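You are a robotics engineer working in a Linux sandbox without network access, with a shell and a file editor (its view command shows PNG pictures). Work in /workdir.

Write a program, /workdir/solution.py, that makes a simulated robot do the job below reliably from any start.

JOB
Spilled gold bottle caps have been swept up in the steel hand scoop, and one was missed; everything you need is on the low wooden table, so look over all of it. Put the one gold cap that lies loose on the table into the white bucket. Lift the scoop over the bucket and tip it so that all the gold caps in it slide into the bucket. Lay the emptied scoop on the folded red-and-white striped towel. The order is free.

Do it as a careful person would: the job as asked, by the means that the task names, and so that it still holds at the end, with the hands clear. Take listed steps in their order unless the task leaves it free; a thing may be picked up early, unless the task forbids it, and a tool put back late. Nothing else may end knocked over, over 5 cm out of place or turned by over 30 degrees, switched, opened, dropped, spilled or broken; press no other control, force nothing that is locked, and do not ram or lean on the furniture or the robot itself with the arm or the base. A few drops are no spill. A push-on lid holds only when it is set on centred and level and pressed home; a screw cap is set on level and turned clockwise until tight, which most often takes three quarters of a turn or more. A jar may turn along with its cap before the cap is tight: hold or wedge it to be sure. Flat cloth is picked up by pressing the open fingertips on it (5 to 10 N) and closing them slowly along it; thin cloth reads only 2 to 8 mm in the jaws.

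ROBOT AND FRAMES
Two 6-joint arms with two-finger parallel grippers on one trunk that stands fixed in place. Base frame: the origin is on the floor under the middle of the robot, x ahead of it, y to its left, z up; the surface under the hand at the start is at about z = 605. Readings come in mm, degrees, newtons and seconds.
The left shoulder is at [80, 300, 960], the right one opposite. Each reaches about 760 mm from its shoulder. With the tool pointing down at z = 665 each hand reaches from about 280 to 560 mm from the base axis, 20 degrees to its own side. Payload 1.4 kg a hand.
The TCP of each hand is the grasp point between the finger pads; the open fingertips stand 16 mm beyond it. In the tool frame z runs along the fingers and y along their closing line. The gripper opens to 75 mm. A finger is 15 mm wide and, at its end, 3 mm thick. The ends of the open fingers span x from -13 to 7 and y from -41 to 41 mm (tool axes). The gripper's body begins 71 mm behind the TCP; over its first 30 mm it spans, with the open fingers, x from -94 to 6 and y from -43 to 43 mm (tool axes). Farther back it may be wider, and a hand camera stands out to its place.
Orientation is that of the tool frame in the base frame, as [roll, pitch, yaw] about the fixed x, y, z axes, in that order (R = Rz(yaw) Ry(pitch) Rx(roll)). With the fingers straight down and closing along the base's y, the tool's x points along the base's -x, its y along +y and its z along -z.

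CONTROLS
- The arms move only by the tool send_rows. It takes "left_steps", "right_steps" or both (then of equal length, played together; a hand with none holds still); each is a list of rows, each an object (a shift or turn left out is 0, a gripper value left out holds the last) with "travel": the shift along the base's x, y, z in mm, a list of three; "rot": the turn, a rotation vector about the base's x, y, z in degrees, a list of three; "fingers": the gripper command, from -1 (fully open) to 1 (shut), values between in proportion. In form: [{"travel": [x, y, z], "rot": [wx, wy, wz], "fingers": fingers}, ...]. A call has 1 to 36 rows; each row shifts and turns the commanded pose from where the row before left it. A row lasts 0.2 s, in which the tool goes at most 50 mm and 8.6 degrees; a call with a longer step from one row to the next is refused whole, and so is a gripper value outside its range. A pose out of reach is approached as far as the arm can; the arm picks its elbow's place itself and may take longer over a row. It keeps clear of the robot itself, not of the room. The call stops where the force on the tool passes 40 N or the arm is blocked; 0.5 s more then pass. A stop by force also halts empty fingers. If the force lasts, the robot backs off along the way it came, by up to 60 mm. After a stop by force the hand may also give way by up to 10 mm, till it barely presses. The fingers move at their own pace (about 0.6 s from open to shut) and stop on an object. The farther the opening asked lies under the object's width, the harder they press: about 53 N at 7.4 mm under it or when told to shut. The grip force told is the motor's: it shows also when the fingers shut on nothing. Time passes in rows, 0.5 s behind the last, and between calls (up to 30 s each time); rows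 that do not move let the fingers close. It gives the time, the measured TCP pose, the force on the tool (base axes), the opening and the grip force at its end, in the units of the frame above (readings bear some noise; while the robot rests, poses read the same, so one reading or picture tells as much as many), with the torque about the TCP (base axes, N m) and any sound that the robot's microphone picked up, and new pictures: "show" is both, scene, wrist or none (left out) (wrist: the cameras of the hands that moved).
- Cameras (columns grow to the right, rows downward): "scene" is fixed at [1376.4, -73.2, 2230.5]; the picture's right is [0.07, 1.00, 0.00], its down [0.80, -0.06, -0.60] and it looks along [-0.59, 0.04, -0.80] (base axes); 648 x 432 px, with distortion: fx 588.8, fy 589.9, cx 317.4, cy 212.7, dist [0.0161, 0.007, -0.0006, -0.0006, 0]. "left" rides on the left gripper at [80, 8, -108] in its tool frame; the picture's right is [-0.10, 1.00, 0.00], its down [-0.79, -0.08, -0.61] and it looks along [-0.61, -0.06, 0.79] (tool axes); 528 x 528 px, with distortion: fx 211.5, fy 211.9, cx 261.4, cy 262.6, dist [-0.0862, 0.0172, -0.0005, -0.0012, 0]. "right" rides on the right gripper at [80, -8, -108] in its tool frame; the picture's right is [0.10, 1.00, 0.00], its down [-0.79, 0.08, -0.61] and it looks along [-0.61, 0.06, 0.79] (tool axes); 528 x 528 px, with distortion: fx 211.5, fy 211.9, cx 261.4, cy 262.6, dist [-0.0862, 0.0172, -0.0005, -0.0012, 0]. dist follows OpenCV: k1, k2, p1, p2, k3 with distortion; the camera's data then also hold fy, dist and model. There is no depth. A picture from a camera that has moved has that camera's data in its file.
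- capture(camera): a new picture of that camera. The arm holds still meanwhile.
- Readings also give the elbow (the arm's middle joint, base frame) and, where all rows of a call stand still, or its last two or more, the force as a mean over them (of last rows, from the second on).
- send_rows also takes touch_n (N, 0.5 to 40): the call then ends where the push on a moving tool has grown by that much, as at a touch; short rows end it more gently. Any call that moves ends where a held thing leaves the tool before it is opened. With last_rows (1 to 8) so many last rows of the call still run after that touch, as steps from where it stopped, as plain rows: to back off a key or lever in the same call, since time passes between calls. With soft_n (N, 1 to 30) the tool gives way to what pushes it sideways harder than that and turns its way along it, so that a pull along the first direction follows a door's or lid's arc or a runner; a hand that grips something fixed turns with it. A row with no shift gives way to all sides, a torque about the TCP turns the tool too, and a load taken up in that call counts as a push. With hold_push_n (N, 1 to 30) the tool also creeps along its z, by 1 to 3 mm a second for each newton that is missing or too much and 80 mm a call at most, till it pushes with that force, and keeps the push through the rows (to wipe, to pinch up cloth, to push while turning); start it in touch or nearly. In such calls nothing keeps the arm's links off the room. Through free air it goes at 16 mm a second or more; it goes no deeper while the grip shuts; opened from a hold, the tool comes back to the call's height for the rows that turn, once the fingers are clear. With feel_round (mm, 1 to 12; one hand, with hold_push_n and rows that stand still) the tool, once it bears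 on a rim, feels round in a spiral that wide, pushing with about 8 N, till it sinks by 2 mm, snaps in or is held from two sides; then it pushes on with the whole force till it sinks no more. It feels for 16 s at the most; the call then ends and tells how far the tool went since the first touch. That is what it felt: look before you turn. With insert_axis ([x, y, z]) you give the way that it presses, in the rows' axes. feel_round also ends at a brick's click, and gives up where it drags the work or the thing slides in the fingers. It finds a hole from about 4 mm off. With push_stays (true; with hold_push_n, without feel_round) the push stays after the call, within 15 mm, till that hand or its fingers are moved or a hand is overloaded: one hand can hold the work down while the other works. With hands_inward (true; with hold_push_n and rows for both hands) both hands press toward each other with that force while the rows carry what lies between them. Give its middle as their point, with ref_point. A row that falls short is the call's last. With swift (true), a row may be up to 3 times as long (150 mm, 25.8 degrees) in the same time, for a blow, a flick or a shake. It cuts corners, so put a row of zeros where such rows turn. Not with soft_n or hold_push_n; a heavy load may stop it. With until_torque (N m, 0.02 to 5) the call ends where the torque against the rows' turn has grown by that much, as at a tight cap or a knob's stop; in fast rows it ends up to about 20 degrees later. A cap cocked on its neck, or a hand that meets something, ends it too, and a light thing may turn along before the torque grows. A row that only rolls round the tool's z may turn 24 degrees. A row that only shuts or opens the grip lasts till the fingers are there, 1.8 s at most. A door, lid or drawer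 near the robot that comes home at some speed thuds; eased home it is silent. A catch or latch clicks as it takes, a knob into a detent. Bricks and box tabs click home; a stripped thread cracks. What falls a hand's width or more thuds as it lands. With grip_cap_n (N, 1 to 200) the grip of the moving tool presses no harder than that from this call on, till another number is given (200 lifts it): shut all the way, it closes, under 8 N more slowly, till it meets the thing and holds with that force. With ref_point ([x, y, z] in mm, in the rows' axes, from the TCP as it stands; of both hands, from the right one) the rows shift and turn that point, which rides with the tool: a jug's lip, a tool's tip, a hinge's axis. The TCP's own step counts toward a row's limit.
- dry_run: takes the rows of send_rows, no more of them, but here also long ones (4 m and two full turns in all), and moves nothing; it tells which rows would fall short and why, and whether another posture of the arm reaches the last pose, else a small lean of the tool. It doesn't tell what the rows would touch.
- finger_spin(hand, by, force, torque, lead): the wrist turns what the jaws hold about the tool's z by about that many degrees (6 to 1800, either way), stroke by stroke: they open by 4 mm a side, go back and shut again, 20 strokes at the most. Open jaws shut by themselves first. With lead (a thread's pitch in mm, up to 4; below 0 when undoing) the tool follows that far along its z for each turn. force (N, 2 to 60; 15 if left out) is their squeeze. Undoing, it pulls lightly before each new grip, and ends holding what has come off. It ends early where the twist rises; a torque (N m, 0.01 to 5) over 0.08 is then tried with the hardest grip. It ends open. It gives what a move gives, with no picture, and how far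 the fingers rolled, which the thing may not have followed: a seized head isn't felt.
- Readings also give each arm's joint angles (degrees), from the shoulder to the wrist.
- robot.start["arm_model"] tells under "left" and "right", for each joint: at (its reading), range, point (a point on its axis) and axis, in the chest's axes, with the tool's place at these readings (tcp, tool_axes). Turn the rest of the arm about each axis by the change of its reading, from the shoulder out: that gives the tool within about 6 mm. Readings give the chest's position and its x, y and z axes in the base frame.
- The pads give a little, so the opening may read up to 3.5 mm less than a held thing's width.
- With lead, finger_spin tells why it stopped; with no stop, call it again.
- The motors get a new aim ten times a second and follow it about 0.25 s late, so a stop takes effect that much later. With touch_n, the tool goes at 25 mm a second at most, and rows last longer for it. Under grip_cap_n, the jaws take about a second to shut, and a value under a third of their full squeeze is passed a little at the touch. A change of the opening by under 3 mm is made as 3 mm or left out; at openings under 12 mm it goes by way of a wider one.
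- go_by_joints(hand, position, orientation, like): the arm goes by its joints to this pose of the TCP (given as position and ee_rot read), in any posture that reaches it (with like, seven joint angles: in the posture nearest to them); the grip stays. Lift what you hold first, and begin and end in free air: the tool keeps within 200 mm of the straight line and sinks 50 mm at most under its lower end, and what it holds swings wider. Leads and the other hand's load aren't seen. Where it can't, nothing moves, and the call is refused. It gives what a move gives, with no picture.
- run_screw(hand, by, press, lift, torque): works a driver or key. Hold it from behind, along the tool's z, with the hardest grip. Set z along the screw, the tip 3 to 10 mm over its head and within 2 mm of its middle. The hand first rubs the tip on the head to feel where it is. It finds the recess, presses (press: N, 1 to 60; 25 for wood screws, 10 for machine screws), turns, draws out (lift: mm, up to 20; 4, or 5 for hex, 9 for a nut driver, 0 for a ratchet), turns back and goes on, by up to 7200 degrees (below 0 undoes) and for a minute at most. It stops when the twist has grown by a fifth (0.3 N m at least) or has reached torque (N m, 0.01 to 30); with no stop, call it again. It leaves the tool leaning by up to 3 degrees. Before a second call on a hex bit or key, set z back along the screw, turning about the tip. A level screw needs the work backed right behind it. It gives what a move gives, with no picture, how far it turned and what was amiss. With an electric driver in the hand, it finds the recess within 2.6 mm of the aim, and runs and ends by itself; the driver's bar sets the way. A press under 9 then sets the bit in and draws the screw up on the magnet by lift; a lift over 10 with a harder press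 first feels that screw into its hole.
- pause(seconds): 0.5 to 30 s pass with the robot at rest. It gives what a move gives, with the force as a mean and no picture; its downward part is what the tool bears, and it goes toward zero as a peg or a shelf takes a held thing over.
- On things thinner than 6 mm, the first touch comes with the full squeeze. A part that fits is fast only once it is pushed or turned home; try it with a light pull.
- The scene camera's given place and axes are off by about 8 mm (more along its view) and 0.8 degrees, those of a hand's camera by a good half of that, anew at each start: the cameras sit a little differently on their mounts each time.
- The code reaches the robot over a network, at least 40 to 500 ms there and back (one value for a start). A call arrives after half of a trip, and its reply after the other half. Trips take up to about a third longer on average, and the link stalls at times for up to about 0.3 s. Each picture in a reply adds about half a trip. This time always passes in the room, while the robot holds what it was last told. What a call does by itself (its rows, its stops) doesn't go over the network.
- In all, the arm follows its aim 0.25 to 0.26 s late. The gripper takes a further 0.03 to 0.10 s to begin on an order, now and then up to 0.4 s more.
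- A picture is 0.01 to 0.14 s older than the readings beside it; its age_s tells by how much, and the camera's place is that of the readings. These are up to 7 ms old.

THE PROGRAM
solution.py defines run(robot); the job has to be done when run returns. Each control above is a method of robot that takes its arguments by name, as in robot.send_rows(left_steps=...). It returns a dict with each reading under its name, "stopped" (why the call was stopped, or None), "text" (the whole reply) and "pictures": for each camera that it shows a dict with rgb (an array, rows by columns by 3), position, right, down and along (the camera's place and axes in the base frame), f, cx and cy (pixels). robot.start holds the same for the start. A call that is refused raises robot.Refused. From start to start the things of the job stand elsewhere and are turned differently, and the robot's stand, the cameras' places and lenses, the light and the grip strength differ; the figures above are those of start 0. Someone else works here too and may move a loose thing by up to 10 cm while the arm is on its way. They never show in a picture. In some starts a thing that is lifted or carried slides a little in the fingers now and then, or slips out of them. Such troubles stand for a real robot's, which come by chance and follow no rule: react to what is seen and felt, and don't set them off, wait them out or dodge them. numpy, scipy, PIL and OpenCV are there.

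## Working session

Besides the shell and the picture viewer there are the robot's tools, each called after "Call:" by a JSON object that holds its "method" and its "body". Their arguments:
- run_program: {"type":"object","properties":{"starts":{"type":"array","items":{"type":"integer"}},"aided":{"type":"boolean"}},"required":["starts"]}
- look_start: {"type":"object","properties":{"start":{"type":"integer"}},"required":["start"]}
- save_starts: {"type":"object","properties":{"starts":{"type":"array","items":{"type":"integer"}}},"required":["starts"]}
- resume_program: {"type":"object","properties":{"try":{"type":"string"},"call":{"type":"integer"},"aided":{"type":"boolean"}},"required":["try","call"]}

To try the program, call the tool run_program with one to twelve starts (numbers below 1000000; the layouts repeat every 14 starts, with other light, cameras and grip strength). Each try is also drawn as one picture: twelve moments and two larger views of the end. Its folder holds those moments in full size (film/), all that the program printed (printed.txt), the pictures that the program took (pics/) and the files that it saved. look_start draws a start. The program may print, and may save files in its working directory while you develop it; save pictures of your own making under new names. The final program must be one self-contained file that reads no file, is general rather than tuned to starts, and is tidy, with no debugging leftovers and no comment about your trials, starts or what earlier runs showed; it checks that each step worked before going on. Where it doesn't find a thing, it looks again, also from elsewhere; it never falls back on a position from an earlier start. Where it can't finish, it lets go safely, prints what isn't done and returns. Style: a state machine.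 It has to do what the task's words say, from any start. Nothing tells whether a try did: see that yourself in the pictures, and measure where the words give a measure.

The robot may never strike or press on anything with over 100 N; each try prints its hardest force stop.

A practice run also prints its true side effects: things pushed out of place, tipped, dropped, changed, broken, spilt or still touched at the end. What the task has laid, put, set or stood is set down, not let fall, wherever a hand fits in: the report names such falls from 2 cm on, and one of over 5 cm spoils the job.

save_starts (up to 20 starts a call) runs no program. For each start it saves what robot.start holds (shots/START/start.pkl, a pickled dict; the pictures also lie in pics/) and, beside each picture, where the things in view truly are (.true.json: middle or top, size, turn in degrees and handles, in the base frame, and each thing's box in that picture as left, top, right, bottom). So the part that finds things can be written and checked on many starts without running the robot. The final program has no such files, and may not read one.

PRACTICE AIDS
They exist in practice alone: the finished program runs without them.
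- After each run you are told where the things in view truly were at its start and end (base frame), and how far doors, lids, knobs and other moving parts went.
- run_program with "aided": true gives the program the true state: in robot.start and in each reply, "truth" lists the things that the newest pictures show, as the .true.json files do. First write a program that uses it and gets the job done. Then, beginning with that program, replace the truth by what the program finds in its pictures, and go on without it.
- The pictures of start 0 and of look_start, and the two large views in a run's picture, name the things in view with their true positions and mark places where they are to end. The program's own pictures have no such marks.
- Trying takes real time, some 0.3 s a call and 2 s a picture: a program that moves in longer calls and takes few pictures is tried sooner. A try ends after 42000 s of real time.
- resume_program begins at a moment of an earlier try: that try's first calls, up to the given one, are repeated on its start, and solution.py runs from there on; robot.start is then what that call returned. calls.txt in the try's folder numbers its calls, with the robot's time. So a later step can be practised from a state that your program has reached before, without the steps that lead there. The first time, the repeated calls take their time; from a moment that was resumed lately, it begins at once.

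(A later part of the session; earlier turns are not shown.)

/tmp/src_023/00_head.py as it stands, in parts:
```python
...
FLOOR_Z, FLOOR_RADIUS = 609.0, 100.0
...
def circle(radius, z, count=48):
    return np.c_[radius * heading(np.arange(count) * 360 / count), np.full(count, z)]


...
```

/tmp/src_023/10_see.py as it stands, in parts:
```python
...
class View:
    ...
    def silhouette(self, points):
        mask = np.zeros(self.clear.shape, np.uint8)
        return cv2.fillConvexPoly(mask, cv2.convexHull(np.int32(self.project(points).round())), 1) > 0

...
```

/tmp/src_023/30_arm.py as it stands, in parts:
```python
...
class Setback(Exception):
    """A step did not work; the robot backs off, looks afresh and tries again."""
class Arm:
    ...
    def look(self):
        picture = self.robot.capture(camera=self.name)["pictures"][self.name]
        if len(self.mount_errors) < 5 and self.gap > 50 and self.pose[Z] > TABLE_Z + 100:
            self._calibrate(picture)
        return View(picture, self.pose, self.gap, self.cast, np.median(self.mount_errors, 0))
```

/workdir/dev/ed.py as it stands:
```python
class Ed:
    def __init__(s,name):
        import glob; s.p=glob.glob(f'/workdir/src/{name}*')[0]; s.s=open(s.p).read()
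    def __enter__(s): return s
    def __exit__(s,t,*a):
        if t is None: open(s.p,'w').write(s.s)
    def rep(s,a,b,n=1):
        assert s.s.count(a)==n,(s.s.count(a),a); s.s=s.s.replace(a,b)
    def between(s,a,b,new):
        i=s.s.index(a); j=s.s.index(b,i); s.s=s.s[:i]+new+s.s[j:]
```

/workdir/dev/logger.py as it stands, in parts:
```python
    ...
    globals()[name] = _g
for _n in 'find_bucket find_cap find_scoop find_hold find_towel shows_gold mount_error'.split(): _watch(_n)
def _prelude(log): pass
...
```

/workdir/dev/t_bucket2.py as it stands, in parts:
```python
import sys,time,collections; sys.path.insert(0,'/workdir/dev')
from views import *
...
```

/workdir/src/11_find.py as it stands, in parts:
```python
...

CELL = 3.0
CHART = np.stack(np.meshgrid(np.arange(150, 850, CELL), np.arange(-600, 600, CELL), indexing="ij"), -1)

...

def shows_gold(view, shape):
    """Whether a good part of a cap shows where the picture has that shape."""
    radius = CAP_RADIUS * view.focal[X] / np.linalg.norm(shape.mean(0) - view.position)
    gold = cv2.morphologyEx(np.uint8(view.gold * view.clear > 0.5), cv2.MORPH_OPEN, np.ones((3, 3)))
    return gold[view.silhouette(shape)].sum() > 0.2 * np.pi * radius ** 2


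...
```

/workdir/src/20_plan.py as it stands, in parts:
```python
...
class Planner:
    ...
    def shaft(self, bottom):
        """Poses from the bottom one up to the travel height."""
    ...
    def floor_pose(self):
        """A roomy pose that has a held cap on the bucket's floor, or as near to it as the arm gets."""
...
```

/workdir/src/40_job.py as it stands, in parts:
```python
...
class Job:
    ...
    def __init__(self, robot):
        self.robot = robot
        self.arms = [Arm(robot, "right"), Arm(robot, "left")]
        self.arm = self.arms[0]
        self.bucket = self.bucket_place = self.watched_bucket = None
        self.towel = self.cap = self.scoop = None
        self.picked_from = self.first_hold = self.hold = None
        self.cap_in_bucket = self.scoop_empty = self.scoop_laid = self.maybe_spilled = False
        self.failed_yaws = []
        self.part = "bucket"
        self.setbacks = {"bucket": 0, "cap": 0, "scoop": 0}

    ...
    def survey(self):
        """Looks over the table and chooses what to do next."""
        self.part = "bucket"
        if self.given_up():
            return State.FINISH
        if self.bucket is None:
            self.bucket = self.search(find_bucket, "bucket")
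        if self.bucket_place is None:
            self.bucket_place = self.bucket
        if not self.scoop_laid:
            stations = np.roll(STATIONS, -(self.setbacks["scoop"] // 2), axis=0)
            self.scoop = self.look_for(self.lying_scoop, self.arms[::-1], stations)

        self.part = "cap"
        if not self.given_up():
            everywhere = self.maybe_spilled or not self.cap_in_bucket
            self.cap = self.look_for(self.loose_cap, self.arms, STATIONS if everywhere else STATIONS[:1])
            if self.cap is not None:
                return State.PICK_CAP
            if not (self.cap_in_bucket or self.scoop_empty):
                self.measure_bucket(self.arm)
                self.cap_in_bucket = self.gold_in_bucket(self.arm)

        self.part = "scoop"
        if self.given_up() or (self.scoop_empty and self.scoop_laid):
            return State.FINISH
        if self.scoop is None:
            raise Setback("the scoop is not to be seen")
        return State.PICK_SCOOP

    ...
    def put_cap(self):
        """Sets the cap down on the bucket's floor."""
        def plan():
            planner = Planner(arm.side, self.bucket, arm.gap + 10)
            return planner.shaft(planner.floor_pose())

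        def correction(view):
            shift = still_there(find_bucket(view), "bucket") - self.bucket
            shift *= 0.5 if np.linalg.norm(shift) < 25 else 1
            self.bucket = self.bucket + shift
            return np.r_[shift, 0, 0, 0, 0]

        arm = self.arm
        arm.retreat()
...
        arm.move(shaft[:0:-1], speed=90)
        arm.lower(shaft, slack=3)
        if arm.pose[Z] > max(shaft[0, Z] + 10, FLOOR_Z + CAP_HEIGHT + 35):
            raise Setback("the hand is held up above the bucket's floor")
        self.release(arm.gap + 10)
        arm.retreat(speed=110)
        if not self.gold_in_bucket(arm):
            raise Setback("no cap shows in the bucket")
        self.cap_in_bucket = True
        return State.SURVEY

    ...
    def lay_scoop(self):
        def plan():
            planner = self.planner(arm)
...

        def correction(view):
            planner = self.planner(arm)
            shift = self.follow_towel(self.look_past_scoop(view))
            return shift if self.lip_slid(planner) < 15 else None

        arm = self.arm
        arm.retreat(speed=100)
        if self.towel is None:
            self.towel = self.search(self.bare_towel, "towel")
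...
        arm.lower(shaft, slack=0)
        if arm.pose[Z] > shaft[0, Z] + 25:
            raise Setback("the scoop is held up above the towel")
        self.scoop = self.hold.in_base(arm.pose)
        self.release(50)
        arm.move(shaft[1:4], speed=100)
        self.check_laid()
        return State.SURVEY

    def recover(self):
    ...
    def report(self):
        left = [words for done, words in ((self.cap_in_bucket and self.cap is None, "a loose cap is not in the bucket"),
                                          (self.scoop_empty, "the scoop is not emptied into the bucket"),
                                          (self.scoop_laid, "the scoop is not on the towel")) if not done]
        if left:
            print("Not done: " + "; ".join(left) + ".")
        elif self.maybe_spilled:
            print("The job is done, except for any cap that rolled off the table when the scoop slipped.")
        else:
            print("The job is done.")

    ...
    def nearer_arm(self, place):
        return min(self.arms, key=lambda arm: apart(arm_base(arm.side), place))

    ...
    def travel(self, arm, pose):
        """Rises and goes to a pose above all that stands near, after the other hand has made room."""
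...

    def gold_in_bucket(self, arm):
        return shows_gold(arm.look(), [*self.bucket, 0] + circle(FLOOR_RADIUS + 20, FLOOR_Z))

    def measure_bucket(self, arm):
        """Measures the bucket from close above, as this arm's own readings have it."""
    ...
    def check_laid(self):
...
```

```bash
cd /workdir && cat > /tmp/e.py <<'E'
import sys; sys.path.insert(0,'/workdir/dev')
from ed import Ed
with Ed('11') as e:
    e.rep('''def shows_gold(view, shape):
    """Whether a good part of a cap shows where the picture has that shape."""
''','''def gold_amount(view, shape):
    """How many caps' worth of gold shows where the picture has that shape."""
''')
    e.rep("""    return gold[view.silhouette(shape)].sum() > 0.2 * np.pi * radius ** 2
""","""    return gold[view.silhouette(shape)].sum() / (np.pi * radius ** 2)


def shows_gold(view, shape):
    return gold_amount(view, shape) > GLIMPSE
""")
    e.rep("CELL = 3.0\n","GLIMPSE = 0.2\nCELL = 3.0\n")
with Ed('40') as e:
    e.rep("""    def gold_in_bucket(self, arm):
        return shows_gold(arm.look(), [*self.bucket, 0] + circle(FLOOR_RADIUS + 20, FLOOR_Z))
""",'''    def bucket_gained(self):
        """Looks down onto the bucket's floor, and tells whether it shows more gold than it last did."""
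        arm = self.nearer_arm(self.bucket)
        planner = self.planner(arm)
        self.travel(arm, planner.shaft(planner.floor_pose())[-1])
        floor = [*self.bucket, 0] + circle(FLOOR_RADIUS + 20, FLOOR_Z)
        last, self.gold_in_bucket = self.gold_in_bucket, gold_amount(arm.look(), floor)
        return self.gold_in_bucket > last + GLIMPSE
''')
    e.rep("""                self.measure_bucket(self.arm)
                self.cap_in_bucket = self.gold_in_bucket(self.arm)
""","""                self.cap_in_bucket = self.bucket_gained()
""")
    e.rep("""        if not self.gold_in_bucket(arm):
            raise Setback("no cap shows in the bucket")
""","""        if not self.bucket_gained():
            raise Setback("the cap does not show in the bucket")
""")
    e.rep("""        self.check_laid()
""","""        self.check_laid()
        self.maybe_spilled |= not self.bucket_gained()
""")
    e.rep("        self.failed_yaws = []\n        self.part","        self.gold_in_bucket = 0.0\n        self.failed_yaws = []\n        self.part")
    e.rep("The job is done, except for any cap that rolled off the table when the scoop slipped.","The job is done, unless a cap was spilled and has rolled off the table.")
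E
python /tmp/e.py && sed -i 's/find_towel shows_gold/find_towel gold_amount/' dev/logger.py && dev/build dev/logger.py
```

```text
1460 solution.py
```

Call:
{"method": "run_program", "body": {"starts": [234,165,166,167,168,169,170,171,174,176], "aided": true}}

```text
start 234: the program ran to its end; ended at 245 s after 128 calls; force stops 0; side effects: none; picture: runs/030_start234/film.png
truly, at the start (base frame, mm): spare screw cap middle [523.0, -227.0, 613.0], turned -90.0 degrees; bucket middle [600.0, -50.0, 737.0], turned -90.0 degrees; flour scoop middle [550.0, 260.0, 626.0], turned 0.0 degrees; spare screw cap middle [550.0, 258.0, 622.0], turned -90.0 degrees; spare screw cap middle [514.0, 259.0, 621.0], turned -90.0 degrees; folded tea towel middle [440.0, 120.0, 613.0], turned -90.0 degrees; bucket handle middle [467.0, -50.0, 843.0], turned to 93.0 degrees (shut 93.0, open -93.0)
truly, at the end (base frame, mm): bucket middle [600.0, -50.0, 737.0], turned -90.0 degrees; flour scoop middle [439.0, 131.0, 642.0], turned 71.0 degrees; spare screw cap middle [550.0, -119.0, 625.0], turned -119.0 degrees; folded tea towel middle [440.0, 120.0, 613.0], turned -90.0 degrees; bucket handle middle [467.0, -50.0, 843.0], turned to 93.0 degrees (shut 93.0, open -93.0)
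truly, parts that move: bucket handle turns from 93 (shut) to -93 (open) degrees: 93 at the start, 93 to 93 on the way, 93 at the end
The job is done.

start 165: the program ran to its end; ended at 212 s after 116 calls; force stops 0; side effects: none; picture: runs/030_start165/film.png
truly, at the start (base frame, mm): spare screw cap middle [363.0, -215.0, 613.0], turned -34.0 degrees; bucket middle [550.0, -50.0, 737.0], turned -90.0 degrees; flour scoop middle [500.0, 260.0, 626.0], turned 0.0 degrees; spare screw cap middle [500.0, 258.0, 622.0], turned -90.0 degrees; spare screw cap middle [464.0, 259.0, 621.0], turned -90.0 degrees; folded tea towel middle [390.0, 120.0, 613.0], turned -90.0 degrees; bucket handle middle [417.0, -50.0, 843.0], turned to 93.0 degrees (shut 93.0, open -93.0)
truly, at the end (base frame, mm): bucket middle [550.0, -50.0, 737.0], turned -90.0 degrees; flour scoop middle [398.0, 123.0, 642.0], turned 56.0 degrees; folded tea towel middle [390.0, 120.0, 613.0], turned -90.0 degrees; bucket handle middle [417.0, -50.0, 843.0], turned to 93.0 degrees (shut 93.0, open -93.0)
truly, parts that move: bucket handle turns from 93 (shut) to -93 (open) degrees: 93 at the start, 93 to 93 on the way, 93 at the end
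The job is done.

start 166: the program ran to its end; ended at 356 s after 212 calls; force stops 0; side effects: none; picture: runs/030_start166/film.png
truly, at the start (base frame, mm): spare screw cap middle [530.0, -283.0, 613.0], turned -80.0 degrees; bucket middle [550.0, -50.0, 737.0], turned -90.0 degrees; flour scoop middle [500.0, 260.0, 626.0], turned 0.0 degrees; spare screw cap middle [500.0, 258.0, 622.0], turned -90.0 degrees; spare screw cap middle [464.0, 259.0, 621.0], turned -90.0 degrees; folded tea towel middle [390.0, 120.0, 613.0], turned -90.0 degrees; bucket handle middle [417.0, -50.0, 843.0], turned to 93.0 degrees (shut 93.0, open -93.0)
truly, at the end (base frame, mm): bucket middle [550.0, -50.0, 737.0], turned -90.0 degrees; flour scoop middle [396.0, 126.0, 642.0], turned 55.0 degrees; folded tea towel middle [390.0, 120.0, 613.0], turned -90.0 degrees; bucket handle middle [417.0, -50.0, 843.0], turned to 93.0 degrees (shut 93.0, open -93.0)
truly, parts that move: bucket handle turns from 93 (shut) to -93 (open) degrees: 93 at the start, 93 to 93 on the way, 93 at the end
POUR: stopped in row 6 (left hand): the held thing left the tool
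The job is done, unless a cap was spilled and has rolled off the table.

start 167: the program ran to its end; ended at 209 s after 129 calls; force stops 0; side effects: none; picture: runs/030_start167/film.png
truly, at the start (base frame, mm): spare screw cap middle [449.0, -345.0, 613.0], turned 21.0 degrees; bucket middle [500.0, -50.0, 737.0], turned -90.0 degrees; flour scoop middle [450.0, 260.0, 626.0], turned 0.0 degrees; spare screw cap middle [450.0, 258.0, 622.0], turned -90.0 degrees; spare screw cap middle [414.0, 259.0, 621.0], turned -90.0 degrees; folded tea towel middle [340.0, 120.0, 613.0], turned -90.0 degrees; bucket handle middle [367.0, -50.0, 843.0], turned to 93.0 degrees (shut 93.0, open -93.0)
truly, at the end (base frame, mm): bucket middle [501.0, -50.0, 737.0], turned -90.0 degrees; flour scoop middle [348.0, 117.0, 642.0], turned 50.0 degrees; spare screw cap middle [435.0, -98.0, 617.0], turned -68.0 degrees; folded tea towel middle [341.0, 117.0, 613.0], turned -91.0 degrees; bucket handle middle [368.0, -50.0, 843.0], turned to 93.0 degrees (shut 93.0, open -93.0)
truly, parts that move: bucket handle turns from 93 (shut) to -93 (open) degrees: 93 at the start, 93 to 93 on the way, 93 at the end
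The job is done.

start 168: the program ran to its end; ended at 602 s after 376 calls; force stops 0; side effects: none; picture: runs/030_start168/film.png
truly, at the start (base frame, mm): spare screw cap middle [353.0, -267.0, 613.0], turned -49.0 degrees; bucket middle [550.0, -50.0, 737.0], turned -90.0 degrees; flour scoop middle [500.0, 260.0, 626.0], turned 0.0 degrees; spare screw cap middle [500.0, 258.0, 622.0], turned -90.0 degrees; spare screw cap middle [464.0, 259.0, 621.0], turned -90.0 degrees; folded tea towel middle [390.0, 120.0, 613.0], turned -90.0 degrees; bucket handle middle [417.0, -50.0, 843.0], turned to 93.0 degrees (shut 93.0, open -93.0)
truly, at the end (base frame, mm): bucket middle [550.0, -50.0, 737.0], turned -90.0 degrees; flour scoop middle [391.0, 126.0, 642.0], turned 67.0 degrees; folded tea towel middle [391.0, 119.0, 613.0], turned -91.0 degrees; bucket handle middle [417.0, -50.0, 843.0], turned to 93.0 degrees (shut 93.0, open -93.0)
truly, parts that move: bucket handle turns from 93 (shut) to -93 (open) degrees: 93 at the start, 93 to 93 on the way, 93 at the end
PICK_CAP: the cap is no longer there
POUR: stopped in row 7 (left hand): the held thing left the tool
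The job is done, unless a cap was spilled and has rolled off the table.

start 169: the program ran to its end; ended at 818 s after 508 calls; force stops 0; side effects: none; picture: runs/030_start169/film.png
truly, at the start (base frame, mm): spare screw cap middle [444.0, -321.0, 613.0], turned -10.0 degrees; bucket middle [500.0, -100.0, 737.0], turned -90.0 degrees; flour scoop middle [450.0, 210.0, 626.0], turned 0.0 degrees; spare screw cap middle [450.0, 208.0, 622.0], turned -90.0 degrees; spare screw cap middle [414.0, 209.0, 621.0], turned -90.0 degrees; folded tea towel middle [340.0, 70.0, 613.0], turned -90.0 degrees; bucket handle middle [367.0, -100.0, 843.0], turned to 93.0 degrees (shut 93.0, open -93.0)
truly, at the end (base frame, mm): bucket middle [500.0, -99.0, 737.0], turned -89.0 degrees; flour scoop middle [345.0, 73.0, 642.0], turned 67.0 degrees; folded tea towel middle [340.0, 70.0, 613.0], turned -90.0 degrees; bucket handle middle [367.0, -101.0, 843.0], turned to 93.0 degrees (shut 93.0, open -93.0)
truly, parts that move: bucket handle turns from 93 (shut) to -93 (open) degrees: 93 at the start, 93 to 93 on the way, 93 at the end
POUR: stopped in row 9 (left hand): the held thing left the tool
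PICK_CAP: the cap is no longer there
POUR: stopped in row 7 (left hand): the held thing left the tool
PICK_CAP: the cap is no longer there
PICK_CAP: the cap is no longer there
PICK_CAP: the cap is no longer there
PICK_CAP: the cap is no longer there
PICK_CAP: the cap is no longer there
PICK_CAP: the cap is no longer there
PICK_CAP: the cap is no longer there
PICK_CAP: the cap is no longer there
Not done: a loose cap is not in the bucket.

start 170: the program ran to its end; ended at 196 s after 115 calls; force stops 0; side effects: none; picture: runs/030_start170/film.png
truly, at the start (base frame, mm): spare screw cap middle [389.0, -207.0, 613.0], turned -135.0 degrees; bucket middle [500.0, 0.0, 737.0], turned -90.0 degrees; flour scoop middle [450.0, 310.0, 626.0], turned 0.0 degrees; spare screw cap middle [450.0, 308.0, 622.0], turned -90.0 degrees; spare screw cap middle [414.0, 309.0, 621.0], turned -90.0 degrees; folded tea towel middle [340.0, 170.0, 613.0], turned -90.0 degrees; bucket handle middle [367.0, 0.0, 843.0], turned to 93.0 degrees (shut 93.0, open -93.0)
truly, at the end (base frame, mm): bucket middle [500.0, 0.0, 737.0], turned -90.0 degrees; flour scoop middle [349.0, 168.0, 642.0], turned 44.0 degrees; folded tea towel middle [340.0, 170.0, 613.0], turned -90.0 degrees; bucket handle middle [367.0, 0.0, 843.0], turned to 93.0 degrees (shut 93.0, open -93.0)
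truly, parts that move: bucket handle turns from 93 (shut) to -93 (open) degrees: 93 at the start, 93 to 93 on the way, 93 at the end
The job is done.

start 171: the program ran to its end; ended at 235 s after 114 calls; force stops 0; side effects: none; picture: runs/030_start171/film.png
truly, at the start (base frame, mm): spare screw cap middle [365.0, -329.0, 613.0], turned 62.0 degrees; bucket middle [511.0, -127.0, 737.0], turned -4.0 degrees; flour scoop middle [450.0, 260.0, 626.0], turned 0.0 degrees; spare screw cap middle [450.0, 258.0, 622.0], turned -90.0 degrees; spare screw cap middle [414.0, 259.0, 621.0], turned -90.0 degrees; folded tea towel middle [340.0, 120.0, 613.0], turned -90.0 degrees; bucket handle middle [501.0, -259.0, 843.0], turned to 93.0 degrees (shut 93.0, open -93.0)
truly, at the end (base frame, mm): bucket middle [512.0, -127.0, 737.0], turned -4.0 degrees; flour scoop middle [344.0, 120.0, 642.0], turned 43.0 degrees; spare screw cap middle [447.0, -178.0, 617.0], turned -83.0 degrees; folded tea towel middle [340.0, 120.0, 613.0], turned -90.0 degrees; bucket handle middle [503.0, -259.0, 843.0], turned to 93.0 degrees (shut 93.0, open -93.0)
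truly, parts that move: bucket handle turns from 93 (shut) to -93 (open) degrees: 93 at the start, 93 to 93 on the way, 93 at the end
The job is done.

start 174: the program ran to its end; ended at 213 s after 121 calls; force stops 0; side effects: none; picture: runs/030_start174/film.png
truly, at the start (base frame, mm): spare screw cap middle [348.0, -255.0, 613.0], turned 3.0 degrees; bucket middle [500.0, -50.0, 737.0], turned -90.0 degrees; flour scoop middle [450.0, 260.0, 626.0], turned 0.0 degrees; spare screw cap middle [450.0, 258.0, 622.0], turned -90.0 degrees; spare screw cap middle [414.0, 259.0, 621.0], turned -90.0 degrees; folded tea towel middle [340.0, 120.0, 613.0], turned -90.0 degrees; bucket handle middle [367.0, -50.0, 843.0], turned to 93.0 degrees (shut 93.0, open -93.0)
truly, at the end (base frame, mm): spare screw cap middle [531.0, -78.0, 617.0], turned -134.0 degrees; bucket middle [500.0, -50.0, 737.0], turned -90.0 degrees; flour scoop middle [337.0, 137.0, 643.0], turned 56.0 degrees; spare screw cap middle [450.0, -97.0, 617.0], turned 104.0 degrees; spare screw cap middle [530.0, -113.0, 625.0], turned -98.0 degrees; folded tea towel middle [340.0, 120.0, 613.0], turned -90.0 degrees; bucket handle middle [367.0, -50.0, 843.0], turned to 93.0 degrees (shut 93.0, open -93.0)
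truly, parts that move: bucket handle turns from 93 (shut) to -93 (open) degrees: 93 at the start, 93 to 93 on the way, 93 at the end
The job is done.

start 176: the program ran to its end; ended at 212 s after 117 calls; force stops 0; side effects: none; picture: runs/030_start176/film.png
truly, at the start (base frame, mm): spare screw cap middle [317.0, -263.0, 613.0], turned -74.0 degrees; bucket middle [500.0, -50.0, 737.0], turned -90.0 degrees; flour scoop middle [450.0, 260.0, 626.0], turned 0.0 degrees; spare screw cap middle [450.0, 258.0, 622.0], turned -90.0 degrees; spare screw cap middle [414.0, 259.0, 621.0], turned -90.0 degrees; folded tea towel middle [340.0, 120.0, 613.0], turned -90.0 degrees; bucket handle middle [367.0, -50.0, 843.0], turned to 93.0 degrees (shut 93.0, open -93.0)
truly, at the end (base frame, mm): spare screw cap middle [530.0, -79.0, 617.0], turned 103.0 degrees; bucket middle [498.0, -47.0, 737.0], turned -88.0 degrees; flour scoop middle [341.0, 128.0, 642.0], turned 61.0 degrees; spare screw cap middle [464.0, -91.0, 617.0], turned -65.0 degrees; spare screw cap middle [539.0, -3.0, 617.0], turned 21.0 degrees; folded tea towel middle [340.0, 120.0, 613.0], turned -90.0 degrees; bucket handle middle [366.0, -52.0, 843.0], turned to 93.0 degrees (shut 93.0, open -93.0)
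truly, parts that move: bucket handle turns from 93 (shut) to -93 (open) degrees: 93 at the start, 93 to 93 on the way, 93 at the end
The job is done.
```

```bash
cd /workdir && python dev/sum.py 030 | cut -c1-105; for f in runs/030*/trace.txt; do grep -A2 "capture.*bucket_gained" $f | grep gold_amount | awk '{printf "%.1f ",$2}'; echo -n "| "; done; echo; for r in 169 168; do W=170 dev/ctx 030_start$r "PICK_CAP" 300 0 3 | grep -E "truth|cap |>>>|scoop " | awk '!/cap None/ || p!=$0 {print} {p=$0}' | sed 's/Cap(middle=//' | cut -c1-120 > /tmp/$r.txt; done; sed -n '/POUR/,$p' /tmp/169.txt | head -60
```

```text
030_start165 L11 t211 n116 bucket[0. 0.] towel[0. 0.] scoop-towel[ 8.  3. 29.] tilt2 in3 rel631.4 short0 
030_start166 L12 t356 n212 bucket[0. 0.] towel[0. 0.] scoop-towel[ 6.  6. 29.] tilt3 in3 rel633.8 short0 
030_start167 L13 t209 n129 bucket[1. 0.] towel[ 1. -3.] scoop-towel[ 7.  0. 29.] tilt2 in3 rel629. short0
030_start168 L0 t602 n376 bucket[0. 0.] towel[ 1. -1.] scoop-towel[ 0.  7. 29.] tilt2 in3 rel631.6 short0
030_start169 L1 t818 n508 bucket[0. 1.] towel[0. 0.] scoop-towel[ 5.  3. 29.] tilt1 in3 rel625.6 short0 P
030_start170 L2 t195 n115 bucket[0. 0.] towel[0. 0.] scoop-towel[ 9. -2. 29.] tilt3 in3 rel631.5 short0 
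030_start171 L3 t233 n114 bucket[1. 0.] towel[0. 0.] scoop-towel[ 4.  0. 29.] tilt0 in3 rel631.4 short0 
030_start174 L6 t212 n121 bucket[0. 0.] towel[0. 0.] scoop-towel[-3. 17. 30.] tilt21 in3 rel626. short0 
030_start176 L8 t212 n117 bucket[-2.  3.] towel[0. 0.] scoop-towel[ 1.  8. 29.] tilt2 in3 rel624. short0 
030_start234 L10 t244 n128 bucket[0. 0.] towel[0. 0.] scoop-towel[-1. 11. 29.] tilt2 in3 rel665.6 short0 
1.3 4.0 | 1.3 3.2 | 1.4 3.4 | 1.2 2.2 3.0 | 1.2 2.7 | 1.3 2.8 | 1.4 2.1 | 1.2 1.9 | 1.2 2.4 | 1.5 3.9 | 
>>> POUR: stopped in row 9 (left hand): the held thing left the tool
 truth {scoop: ([464 217 626] 3 21) caps: [[531 -139 617] [393 218 620] [334 222 613]]}
 scoop (([474.1 215.7 631.8]) [-2.9 0 0 ]))
 cap None
 cap ([306.6 218 613 ]) axis=None)
 cap ([337.1 216.7 613 ]) axis=None)
 cap ([337.1 220.3 613 ]) axis=None)
 cap ([335.2 219.9 613 ]) axis=None)
 cap None
>>> PICK_CAP: the cap is no longer there
 scoop (([474 215.6 631.8]) [-2.7 0 0 ]))
 cap None
 cap ([326.7 230.7 613 ]) axis=None)
 cap ([331 220.1 613 ]) axis=None)
 cap ([329.6 218.2 613 ]) axis=None)
 truth {scoop: ([464 210 626] 3 0) caps: [[531 -139 617] [393 212 621] [334 222 613]]}
 cap ([329.4 218 613 ]) axis=None)
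 truth {scoop: ([462 209 626] 2 0) caps: [[531 -139 617] [391 211 621] [413 220 923]]}
 truth {caps: [[531 -139 617] [391 211 621] [416 219 860]]}
 truth {caps: [[531 -139 617] [391 211 621] [416 219 859]]}
 scoop (([483.1 203.5 631.2]) [-4. 0. 0]))
 truth {caps: [[531 -139 617] [391 211 621] [427 208 724]]}
 scoop (([482.8 203 629.2]) [-4.3 0 0 ]))
#161 t245.6 l return_cap n6 [422.3 206.9 666.3 -4 0.1 0 ] F[-3 0.7 1.1] g31/17.2 
#170 t255.5 l return_cap n7 [420.4 208.1 724.4 -4.2 -0.5 0.1] F[1.9 -0.2 -3.6] g41/0.1 
#171 t256.7 l return_cap>look_over_scoop n3 [448.9 204.3 732.9 -4.1 0.4 0 ] F[-8.2 0.6 1.8] g41/0.1 
 truth {caps: [[531 -139 617] [389 208 620] [422 207 621]]}
#173 t258.1 l return_cap>look_over_scoop n3 [421 208.7 725.6 -4.3 -0.7 0.2] F[7 -2.6 -4] g41/0 
 scoop (([482.8 208.2 628.4]) [-3.5 0 0 ]))
 scoop (([472.4 205.2 628.6]) [-3.9 0 0 ]))
 cap None
 scoop (([488.4 217.4 626.9]) [-3.2 0 0 ]))
 scoop (([486.6 219.6 627.6]) [-3.1 0 0 ]))
 scoop (([484 218.1 626.5]) [-3.6 0 0 ]))
 scoop (([482.1 217.7 627.6]) [-4.1 0 0 ]))
>>> POUR: stopped in row 7 (left hand): the held thing left the tool
 truth {scoop: ([469 205 626] 4 0) caps: [[531 -139 617] [375 202 619] [413 200 621]]}
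 scoop (([515.9 200.9 634 ]) [-1.1 0 0 ]))
 cap None
 cap ([348.8 193.4 621 ]) axis=np.int64(20))
 cap ([392.4 191.5 621 ]) axis=np.int64(80))
 cap ([384 199.1 621 ]) axis=np.int64(150))
 cap None
>>> PICK_CAP: the cap is no longer there
 scoop (([516.9 201.2 633.5]) [-1.1 0 0 ]))
 cap None
 cap ([349.1 192.8 621 ]) axis=np.int64(30))
 cap None
>>> PICK_CAP: the cap is no longer there
```

```bash
cd /workdir && wc -l src/*.py && cat src/40_job.py
```

```text
  156 src/00_head.py
  115 src/10_see.py
  204 src/11_find.py
  276 src/20_plan.py
  121 src/30_arm.py
  532 src/40_job.py
 1404 total
# ---------------------------------------------------------------- the job

# Places to look from, for the left hand; the first is also where a hand waits.
STATIONS = np.array([(330, 330, 960, 0, 5, 0), (440, 60, 960, -32, 15, 0), (330, 130, 960, -32, -5, 0),
                     (500, 320, 950, 0, 22, 0), (470, 350, 940, -75, 0, 0)], float)
OWN_SIDE = 280.0

# How far from an arm's base the bucket may stand for the hand to get down into it.
EASY_REACH, UTMOST_REACH = 595.0, 612.0

OPEN_GAP = 62.0
LIGHT_FORCE, FULL_FORCE = 20.0, 200.0
MOST_SETBACKS = 10


class State(Enum):
    SURVEY = auto()
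    DRAW_BUCKET = auto()
    PICK_CAP = auto()
    PUT_CAP = auto()
    RETURN_CAP = auto()
    PICK_SCOOP = auto()
    POUR = auto()
    LAY_SCOOP = auto()
    RECOVER = auto()
    LET_GO = auto()
    FINISH = auto()
    DONE = auto()


def still_there(found, what):
    if found is None:
        raise Setback(f"the {what} is no longer there")
    return found


class Job:
    """The state machine: each state is the method of that name, and returns the next state."""

    def __init__(self, robot):
        self.robot = robot
        self.arms = [Arm(robot, "right"), Arm(robot, "left")]
        self.bucket = self.bucket_place = self.watched_bucket = None
        self.towel = self.cap = self.scoop = None
        self.picked_from = self.first_hold = self.hold = None
        self.cap_in_bucket = self.scoop_empty = self.scoop_laid = self.maybe_spilled = False
        self.gold_in_bucket = 0.0
        self.failed_yaws = []
        self.part = "bucket"
        self.setbacks = {"bucket": 0, "cap": 0, "scoop": 0}

    def run(self):
        state = State.SURVEY
        while state is not State.DONE and sum(self.setbacks.values()) < 4 * MOST_SETBACKS:
            try:
                state = getattr(self, state.name.lower())()
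            except (Setback, self.robot.Refused) as setback:
                print(f"{state.name}: {setback}")
                self.setbacks[self.part] += 1
                state = State.RECOVER
        self.report()

    # ------------------------------------------------------------ states

    def survey(self):
        """Looks over the table and chooses what to do next."""
        self.part = "bucket"
        if self.given_up():
            return State.FINISH
        if self.bucket is None:
            self.bucket = self.search(find_bucket, "bucket")
        if self.bucket_place is None:
            self.bucket_place = self.bucket
        if not self.scoop_laid:
            stations = np.roll(STATIONS, -(self.setbacks["scoop"] // 2), axis=0)
            self.scoop = self.look_for(self.lying_scoop, self.arms[::-1], stations)

        self.part = "cap"
        if not self.given_up():
            everywhere = self.maybe_spilled or not self.cap_in_bucket
            self.cap = self.look_for(self.loose_cap, self.arms, STATIONS if everywhere else STATIONS[:1])
            if self.cap is not None:
                return State.PICK_CAP
            if not (self.cap_in_bucket or self.scoop_empty):
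                self.cap_in_bucket = self.bucket_gained()

        self.part = "scoop"
        if self.given_up() or (self.scoop_empty and self.scoop_laid):
            return State.FINISH
        if self.scoop is None:
            raise Setback("the scoop is not to be seen")
        return State.PICK_SCOOP

    def draw_bucket(self):
        """Slides a bucket that is too far off to reach down into back toward its place, by the rim."""
        arm = self.arm
        outward = self.bucket_place - arm_base(arm.side)[:2]
        excess = over(np.linalg.norm(outward), EASY_REACH)
        if excess > 25:
            raise Setback("the bucket would have to leave its place to come within reach")
        goal = self.bucket_place - excess * heading(bearing(outward))
        pinch = Planner(arm.side, None, FULL_GAP).rim_grasp(self.bucket, bearing(goal - self.bucket))
        arm.open(FULL_GAP)
        self.travel(arm, raised(pinch, 70))
        if self.follow_bucket():
            return State.SURVEY
        try:
            arm.move([pinch], speed=60)
            arm.grip(LIGHT_FORCE)
            if not 2 < arm.gap < 45:
                raise Setback("the fingers did not close on the bucket's rim")
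            arm.move([pinch + np.r_[goal - self.bucket, 0, 0, 0, 0]], speed=40)
        finally:
            arm.open(FULL_GAP)
            arm.way_out = [raised(arm.aim, 70)]
        self.bucket = goal
        self.measure_bucket(arm)
        if self.bucket_too_far():
            raise Setback("the bucket has not come within reach")
        return State.SURVEY

    def pick_cap(self):
        def plan():
            planner = self.planner(arm)
            return planner.shaft(planner.cap_grasp(self.cap, self.failed_yaws))

        def correction(view):
            view.hide(bucket_shape(self.bucket, -30))
            last, self.cap = self.cap, still_there(find_cap(view, self.cap.middle, 150), "cap")
            turned = self.cap.askew(view.pose[YAW]) - last.askew(view.pose[YAW])
            return np.r_[self.cap.middle - last.middle, turned, 0, 0]

        arm = self.arm = min(self.arms, key=self.effort_for_cap)
        spilled = self.cap_in_bucket and self.scoop is not None and arm is self.nearer_arm(self.scoop.origin)
        self.post_watcher()
        self.measure_bucket(arm)
        if self.bucket_too_far() and not spilled:
            return State.DRAW_BUCKET
        arm.open(OPEN_GAP)
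        shaft = self.approach("cap", plan, correction, levels=(4, 1), least_room=-12)
        self.grasp(shaft, correction, slack=14, play=(9, 12, 14), force=LIGHT_FORCE, widths=(12, 38))
        return State.RETURN_CAP if spilled else State.PUT_CAP

    def put_cap(self):
        """Sets the cap down on the bucket's floor."""
        def plan():
            planner = Planner(arm.side, self.bucket, arm.gap + 10)
            return planner.shaft(planner.floor_pose())

        def correction(view):
            shift = still_there(find_bucket(view), "bucket") - self.bucket
            shift *= 0.5 if np.linalg.norm(shift) < 25 else 1
            self.bucket = self.bucket + shift
            return np.r_[shift, 0, 0, 0, 0]

        arm = self.arm
        arm.retreat()
        shaft = self.approach("bucket's floor", plan, correction, levels=(9,), least_room=-12)
        arm.move(shaft[:0:-1], speed=90)
        arm.lower(shaft, slack=3)
        if arm.pose[Z] > max(shaft[0, Z] + 10, FLOOR_Z + CAP_HEIGHT + 35):
            raise Setback("the hand is held up above the bucket's floor")
        self.release(arm.gap + 10)
        arm.retreat(speed=110)
        if not self.bucket_gained():
            raise Setback("the cap does not show in the bucket")
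        self.cap_in_bucket = True
        return State.SURVEY

    def return_cap(self):
        """Sets a cap that has come out of the scoop back into it."""
        def plan():
            planner = Planner(arm.side, self.bucket, arm.gap + 10)
            cap = Cap(self.scoop.place(HOLLOW), bearing(self.scoop.axes[:, X]))
            return planner.shaft(planner.cap_grasp(cap))

        self.setbacks["cap"] += 1
        arm = self.arm
        arm.retreat()
        shaft = self.approach("scoop", plan, lambda view: self.follow_scoop(view, HOLLOW), levels=(7, 3))
        arm.move(shaft[2:0:-1], speed=100)
        arm.lower(shaft, slack=0)
        self.release(arm.gap + 10)
        self.scoop_empty = self.scoop_laid = False
        arm.move(shaft[1:4], speed=100)
        if not shows_gold(self.look_over_scoop(), bowl_shape(self.scoop, 0)):
            raise Setback("no cap shows in the scoop")
        return State.SURVEY

    def pick_scoop(self):
        """Takes the scoop by its handle."""
        def plan():
            planner = self.planner(arm)
            return planner.shaft(planner.handle_grasp(self.scoop))

        def correction(view):
            return self.follow_scoop(view, GRIP)

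        arm = self.arm = self.nearer_arm(self.scoop.origin)
        if self.towel is None:
            self.towel = self.search(self.bare_towel, "towel")
        self.post_watcher()
        self.measure_bucket(arm)
        arm.open(OPEN_GAP)
        self.measure_towel()
        self.scoop_laid = False
        shaft = self.approach("scoop's handle", plan, correction, levels=(4, 1))
        self.grasp(shaft, correction, slack=0, play=(22, 10, 13), force=FULL_FORCE, widths=(11, 27))
        self.hold = self.first_hold = self.scoop.in_tool(arm.pose)
        self.hold.origin -= self.hold.place(GRIP) * [1, 1, 0.5]
        return self.next_for_scoop()

    def pour(self):
        """Tips the scoop over the bucket, while the other hand's camera watches it run empty."""
        arm, watcher = self.arm, self.other(self.arm)
        arm.retreat(speed=100)
        self.look_past_scoop()
        for _ in range(3):
            planner = self.planner(arm)
            tipping = self.reachable("bucket's opening", planner.pour())
            self.travel(arm, tipping[0])
            self.look_past_scoop()
            if not self.follow_bucket() and self.lip_slid(planner) < 15:
                break
        arm.move(tipping[1:], speed=100)
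        try:
            for _ in range(4):
                self.scoop_empty = not shows_gold(watcher.look(), bowl_shape(self.hold.in_base(arm.pose), 40))
                if self.scoop_empty:
                    return State.LAY_SCOOP
                arm.move([raised(tipping[-1], 25), tipping[-2], tipping[-1]] * 2, speed=180)
            raise Setback("a cap stays in the scoop")
        finally:
            if self.holding():
                self.look_past_scoop()
                arm.move(raised(tipping[::-1], self.lip_slid(planner)), speed=120)

    def lay_scoop(self):
        def plan():
            planner = self.planner(arm)
            return planner.shaft(planner.lay(self.towel))

        def correction(view):
            planner = self.planner(arm)
            shift = self.follow_towel(self.look_past_scoop(view))
            return shift if self.lip_slid(planner) < 15 else None

        arm = self.arm
        arm.retreat(speed=100)
        if self.towel is None:
            self.towel = self.search(self.bare_towel, "towel")
        shaft = self.approach("towel", plan, correction, levels=(3, 1))
        arm.lower(shaft, slack=0)
        if arm.pose[Z] > shaft[0, Z] + 25:
            raise Setback("the scoop is held up above the towel")
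        self.scoop = self.hold.in_base(arm.pose)
        self.release(50)
        arm.move(shaft[1:4], speed=100)
        self.check_laid()
        self.maybe_spilled |= not self.bucket_gained()
        return State.SURVEY

    def recover(self):
        """Backs off after a setback, and goes on from what the hand still holds."""
        self.arm.retreat(speed=100)
        self.arm.settle()
        if not self.holding():
            if self.picked_from is not None:
                self.maybe_spilled |= self.hold is not None and not self.scoop_empty
                self.release(OPEN_GAP)
            self.bucket = None
            return State.SURVEY
        if self.given_up():
            return State.LET_GO
        if self.hold is None:
            self.measure_bucket(self.arm)
            return State.LET_GO if self.bucket_too_far() else State.PUT_CAP
        self.measure_bucket(self.other(self.arm))
        self.post_watcher()
        return self.next_for_scoop()

    def let_go(self):
        """Sets what the hand holds down where it was picked up."""
        arm, shaft = self.arm, self.picked_from
        self.travel(arm, shaft[-1])
        arm.way_out = shaft
        arm.move(shaft[:1:-1], speed=100)
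        arm.lower(shaft, slack=0)
        self.release(OPEN_GAP)
        return State.SURVEY

    def finish(self):
        for arm in self.arms:
            self.travel(arm, self.station(arm, STATIONS[0]))
        return State.DONE

    def report(self):
        left = [words for done, words in ((self.cap_in_bucket and self.cap is None, "a loose cap is not in the bucket"),
                                          (self.scoop_empty, "the scoop is not emptied into the bucket"),
                                          (self.scoop_laid, "the scoop is not on the towel")) if not done]
        if left:
            print("Not done: " + "; ".join(left) + ".")
        elif self.maybe_spilled:
            print("The job is done, unless a cap was spilled and has rolled off the table.")
        else:
            print("The job is done.")

    # ------------------------------------------------------------ moving

    def given_up(self):
        return self.setbacks[self.part] >= MOST_SETBACKS

    def bucket_too_far(self):
        return apart(self.bucket, arm_base(self.arm.side)) > UTMOST_REACH

    def next_for_scoop(self):
        """Held the wrong way round for pouring, a full scoop is laid on the towel and taken anew."""
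        return State.LAY_SCOOP if self.scoop_empty or self.first_hold.place(LIP)[X] < 0 else State.POUR

    def holding(self):
        return self.picked_from is not None and self.arm.gap > 8

    def other(self, arm):
        return self.arms[arm is self.arms[0]]

    def nearer_arm(self, place):
        return min(self.arms, key=lambda arm: apart(arm_base(arm.side), place))

    def planner(self, arm):
        return Planner(arm.side, self.bucket, arm.gap, self.hold if arm is self.arm else None)

    def effort_for_cap(self, arm):
        planner = Planner(arm.side, self.bucket, OPEN_GAP)
        return planner.cost(planner.cap_grasp(self.cap)[None])[0] + 0.2 * apart(arm_base(arm.side), self.cap.middle)

    def reachable(self, what, poses, least_room=0.0):
        if not self.planner(self.arm).allows(poses, least_room):
            raise Setback(f"the arm does not get at the {what}")
        return poses

    @staticmethod
    def station(arm, pose):
        return pose * [1, arm.side, 1, arm.side, 1, arm.side]

    def travel(self, arm, pose):
        """Rises and goes to a pose above all that stands near, after the other hand has made room."""
        other = self.other(arm)
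        goals = [(arm, pose)]
        if len(other.way_out) or other.side * other.aim[Y] < OWN_SIDE:
            goals.insert(0, (other, self.station(other, STATIONS[0])))
        for mover, goal in goals:
            mover.retreat()
            if abs(goal - mover.aim).max() > 1:
                mover.move(self.planner(mover).route(mover.aim, goal), speed=160 if self.hold is None else 120)

    def approach(self, what, plan, correction, levels, least_room=0.0):
        """Comes down a planned shaft, looks at each of these levels of it, and follows what it sees.

        A small correction shifts the shaft; after a large one, or None, it is planned anew.
        """
        arm = self.arm
        for _ in range(5):
            shaft = self.reachable(what, plan(), least_room)
            top = shaft[levels[0]]
            across = [raised(arm.aim, top[Z] - arm.aim[Z]), top]
            if not (len(arm.way_out) and self.planner(arm).allows(trace([arm.aim, *across]), least_room=20)):
                self.travel(arm, shaft[-1])
                across = shaft[levels[0]:-1][::-1]
                if len(across) and self.follow_bucket():
                    continue
            arm.way_out = shaft
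            arm.move(across)
            if self.follow_bucket():
                continue
            for level, lower in zip(levels, [*levels[1:], levels[-1]]):
                shift = correction(arm.look())
                small = shift is not None and np.linalg.norm(shift) <= 20
                if not (small and self.planner(arm).allows(shaft[:level] + shift, least_room)):
                    break
                shaft[:level + 1] += shift
                arm.move(shaft[lower:max(level, lower + 1)][::-1], speed=100)
            else:
                return shaft
        raise Setback(f"the hand does not get lined up with the {what}")

    def grasp(self, shaft, correction, slack, play, force, widths):
        """Brings the fingers round a thing, makes sure that it is between them, and closes them."""
        arm = self.arm
        self.failed_yaws.append(shaft[0, YAW])
        arm.lower(shaft, slack)
        off = shaft[0] + correction(arm.look()) - arm.pose
        if (abs(off[:3] @ turn(arm.pose[YAW] * UP)) > play).any():
            raise Setback("the fingers are not round it")
        arm.grip(force)
        if not widths[0] < arm.gap < widths[1]:
            arm.open(OPEN_GAP)
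            raise Setback("the fingers did not close on it")
        self.picked_from, self.failed_yaws = shaft, []

    def release(self, gap):
        self.picked_from = self.hold = None
        self.arm.open(gap)

    # ------------------------------------------------------------ looking

    def look_for(self, find, arms, stations=STATIONS):
        """Looks from one place after another, with the free hands, until something is found."""
        for station in stations:
            for arm in arms:
                if arm is not self.arm or self.hold is None:
                    self.travel(arm, self.station(arm, station))
                    found = find(arm.look())
                    if found is not None:
                        return found
        return None

    def search(self, find, what):
        found = self.look_for(find, [self.arm, self.other(self.arm)])
        if found is None:
            raise Setback(f"the {what} is not to be seen")
        return found

    def lying_scoop(self, view):
        view.hide(bucket_shape(self.bucket, 20))
        return find_scoop(view)

    def bare_towel(self, view):
        view.hide(bucket_shape(self.bucket, 20))
        view.hide(bowl_shape(self.scoop, 3))
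        return find_towel(view)

    def loose_cap(self, view):
        view.hide(bucket_shape(self.bucket, 0))
        if self.scoop is not None:
            view.hide(np.vstack([bowl_shape(self.scoop, 25), self.scoop.place(HANDLE_END + circle(30, -13))]))
        return find_cap(view, view.pose, 350)

    def bucket_gained(self):
        """Looks down onto the bucket's floor, and tells whether it shows more gold than it last did."""
        arm = self.nearer_arm(self.bucket)
        planner = self.planner(arm)
        self.travel(arm, planner.shaft(planner.floor_pose())[-1])
        floor = [*self.bucket, 0] + circle(FLOOR_RADIUS + 20, FLOOR_Z)
        last, self.gold_in_bucket = self.gold_in_bucket, gold_amount(arm.look(), floor)
        return self.gold_in_bucket > last + GLIMPSE

    def measure_bucket(self, arm):
        """Measures the bucket from close above, as this arm's own readings have it."""
        base = arm_base(arm.side)[:2]
        yaw = bearing(self.bucket - base)
        reach = apart(self.bucket, base)
        above = np.array([*base + min(reach - 45, 500) * heading(yaw), 950, yaw, 18, 0])
        self.travel(arm, above + ramp(reach, 590, 690) * np.array([*45 * heading(yaw), 50, 0, 18, 0]))
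        self.bucket = still_there(find_bucket(arm.look()), "bucket")

    def measure_towel(self):
        """Measures the towel from close above while the hand is empty, since the held scoop hides it."""
        def plan():
            planner = self.planner(self.arm)
            return planner.shaft(planner.cap_grasp(Cap(np.r_[self.towel[:2], TOWEL_Z + 125], 50 * self.arm.side)))

        def correction(view):
            view.hide(bowl_shape(self.scoop, 3))
            return self.follow_towel(view)

        self.approach("towel", plan, correction, levels=(1,))
        self.arm.retreat()

    def post_watcher(self):
        """Has the free hand stand by with its camera on the bucket."""
        watcher = self.other(self.arm)
        place = np.array([370.0, watcher.side * max(300.0, watcher.side * self.bucket[Y] + 270)])
        wish = np.array([*place, 1050, bearing(self.bucket - place), 48, 0])
        play = np.array([60, 15, 20, 25, 5, 0])
        self.travel(watcher, self.planner(watcher).eased(wish, wish, wish - play, wish + play))
        self.watched_bucket = find_bucket(watcher.look())

    def follow_bucket(self):
        """Tells whether the free hand has seen the bucket move, and notes its new place."""
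        seen = find_bucket(self.other(self.arm).look())
        if seen is None or self.watched_bucket is None or apart(seen, self.watched_bucket) < 15:
            return False
        self.bucket, self.watched_bucket = self.bucket + seen - self.watched_bucket, seen
        if len(self.arm.way_out):
            self.arm.way_out = self.planner(self.arm).shaft(self.arm.aim)
        return True

    def look_past_scoop(self, view=None):
        """Notes how the scoop sits in the hand, and returns the view of the rest."""
        view = view or self.arm.look()
        self.hold = find_hold(view, self.first_hold) or self.hold
        view.hide(bowl_shape(self.hold.in_base(view.pose), 3))
        return view

    def lip_slid(self, planner):
        """How far the scoop's lip has moved in the hand since the planner was made."""
        return np.linalg.norm(self.hold.place(LIP) - planner.hold.place(LIP))

    def follow_towel(self, view):
        """Notes where the towel lies, and tells by how much that has changed."""
        last, self.towel = self.towel, find_towel(view, near=self.towel)
        return np.r_[(still_there(self.towel, "towel") - last)[:2], 0, 0, 0, 0]

    def follow_scoop(self, view, point):
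        """Notes where the scoop lies, and tells by how much that point of it and its yaw have changed."""
        last, self.scoop = self.scoop, still_there(find_scoop(view, near=self.scoop), "scoop")
        return np.r_[self.scoop.place(point) - last.place(point), turn_between(last.axes, self.scoop.axes)[Z], 0, 0]

    def look_over_scoop(self):
        """Looks at the whole of the scoop that lies under the hand."""
        arm, above = self.arm, self.arm.aim
        wish = np.r_[self.scoop.place(SOLE)[:2], above[Z], above[YAW], 0, above[BANK]]
        play = np.array([30, 30, 0, 0, 8, 8])
        arm.move([self.planner(arm).eased(wish, above, wish - play, wish + play)])
        view = arm.look()
        arm.move([above])
        self.scoop = find_scoop(view, near=self.scoop) or self.scoop
        return view

    def check_laid(self):
        view = self.look_over_scoop()
        self.scoop_empty &= not shows_gold(view, bowl_shape(self.scoop, 0))
        view.hide(bowl_shape(self.scoop, 3))
        self.towel = find_towel(view, near=self.towel)
        self.scoop_laid = self.towel is not None and apart(self.scoop.place(SOLE), self.towel) < 40
        if not (self.scoop_empty and self.scoop_laid):
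            raise Setback("the scoop does not lie empty on the towel")


def run(robot):
    Job(robot).run()
```

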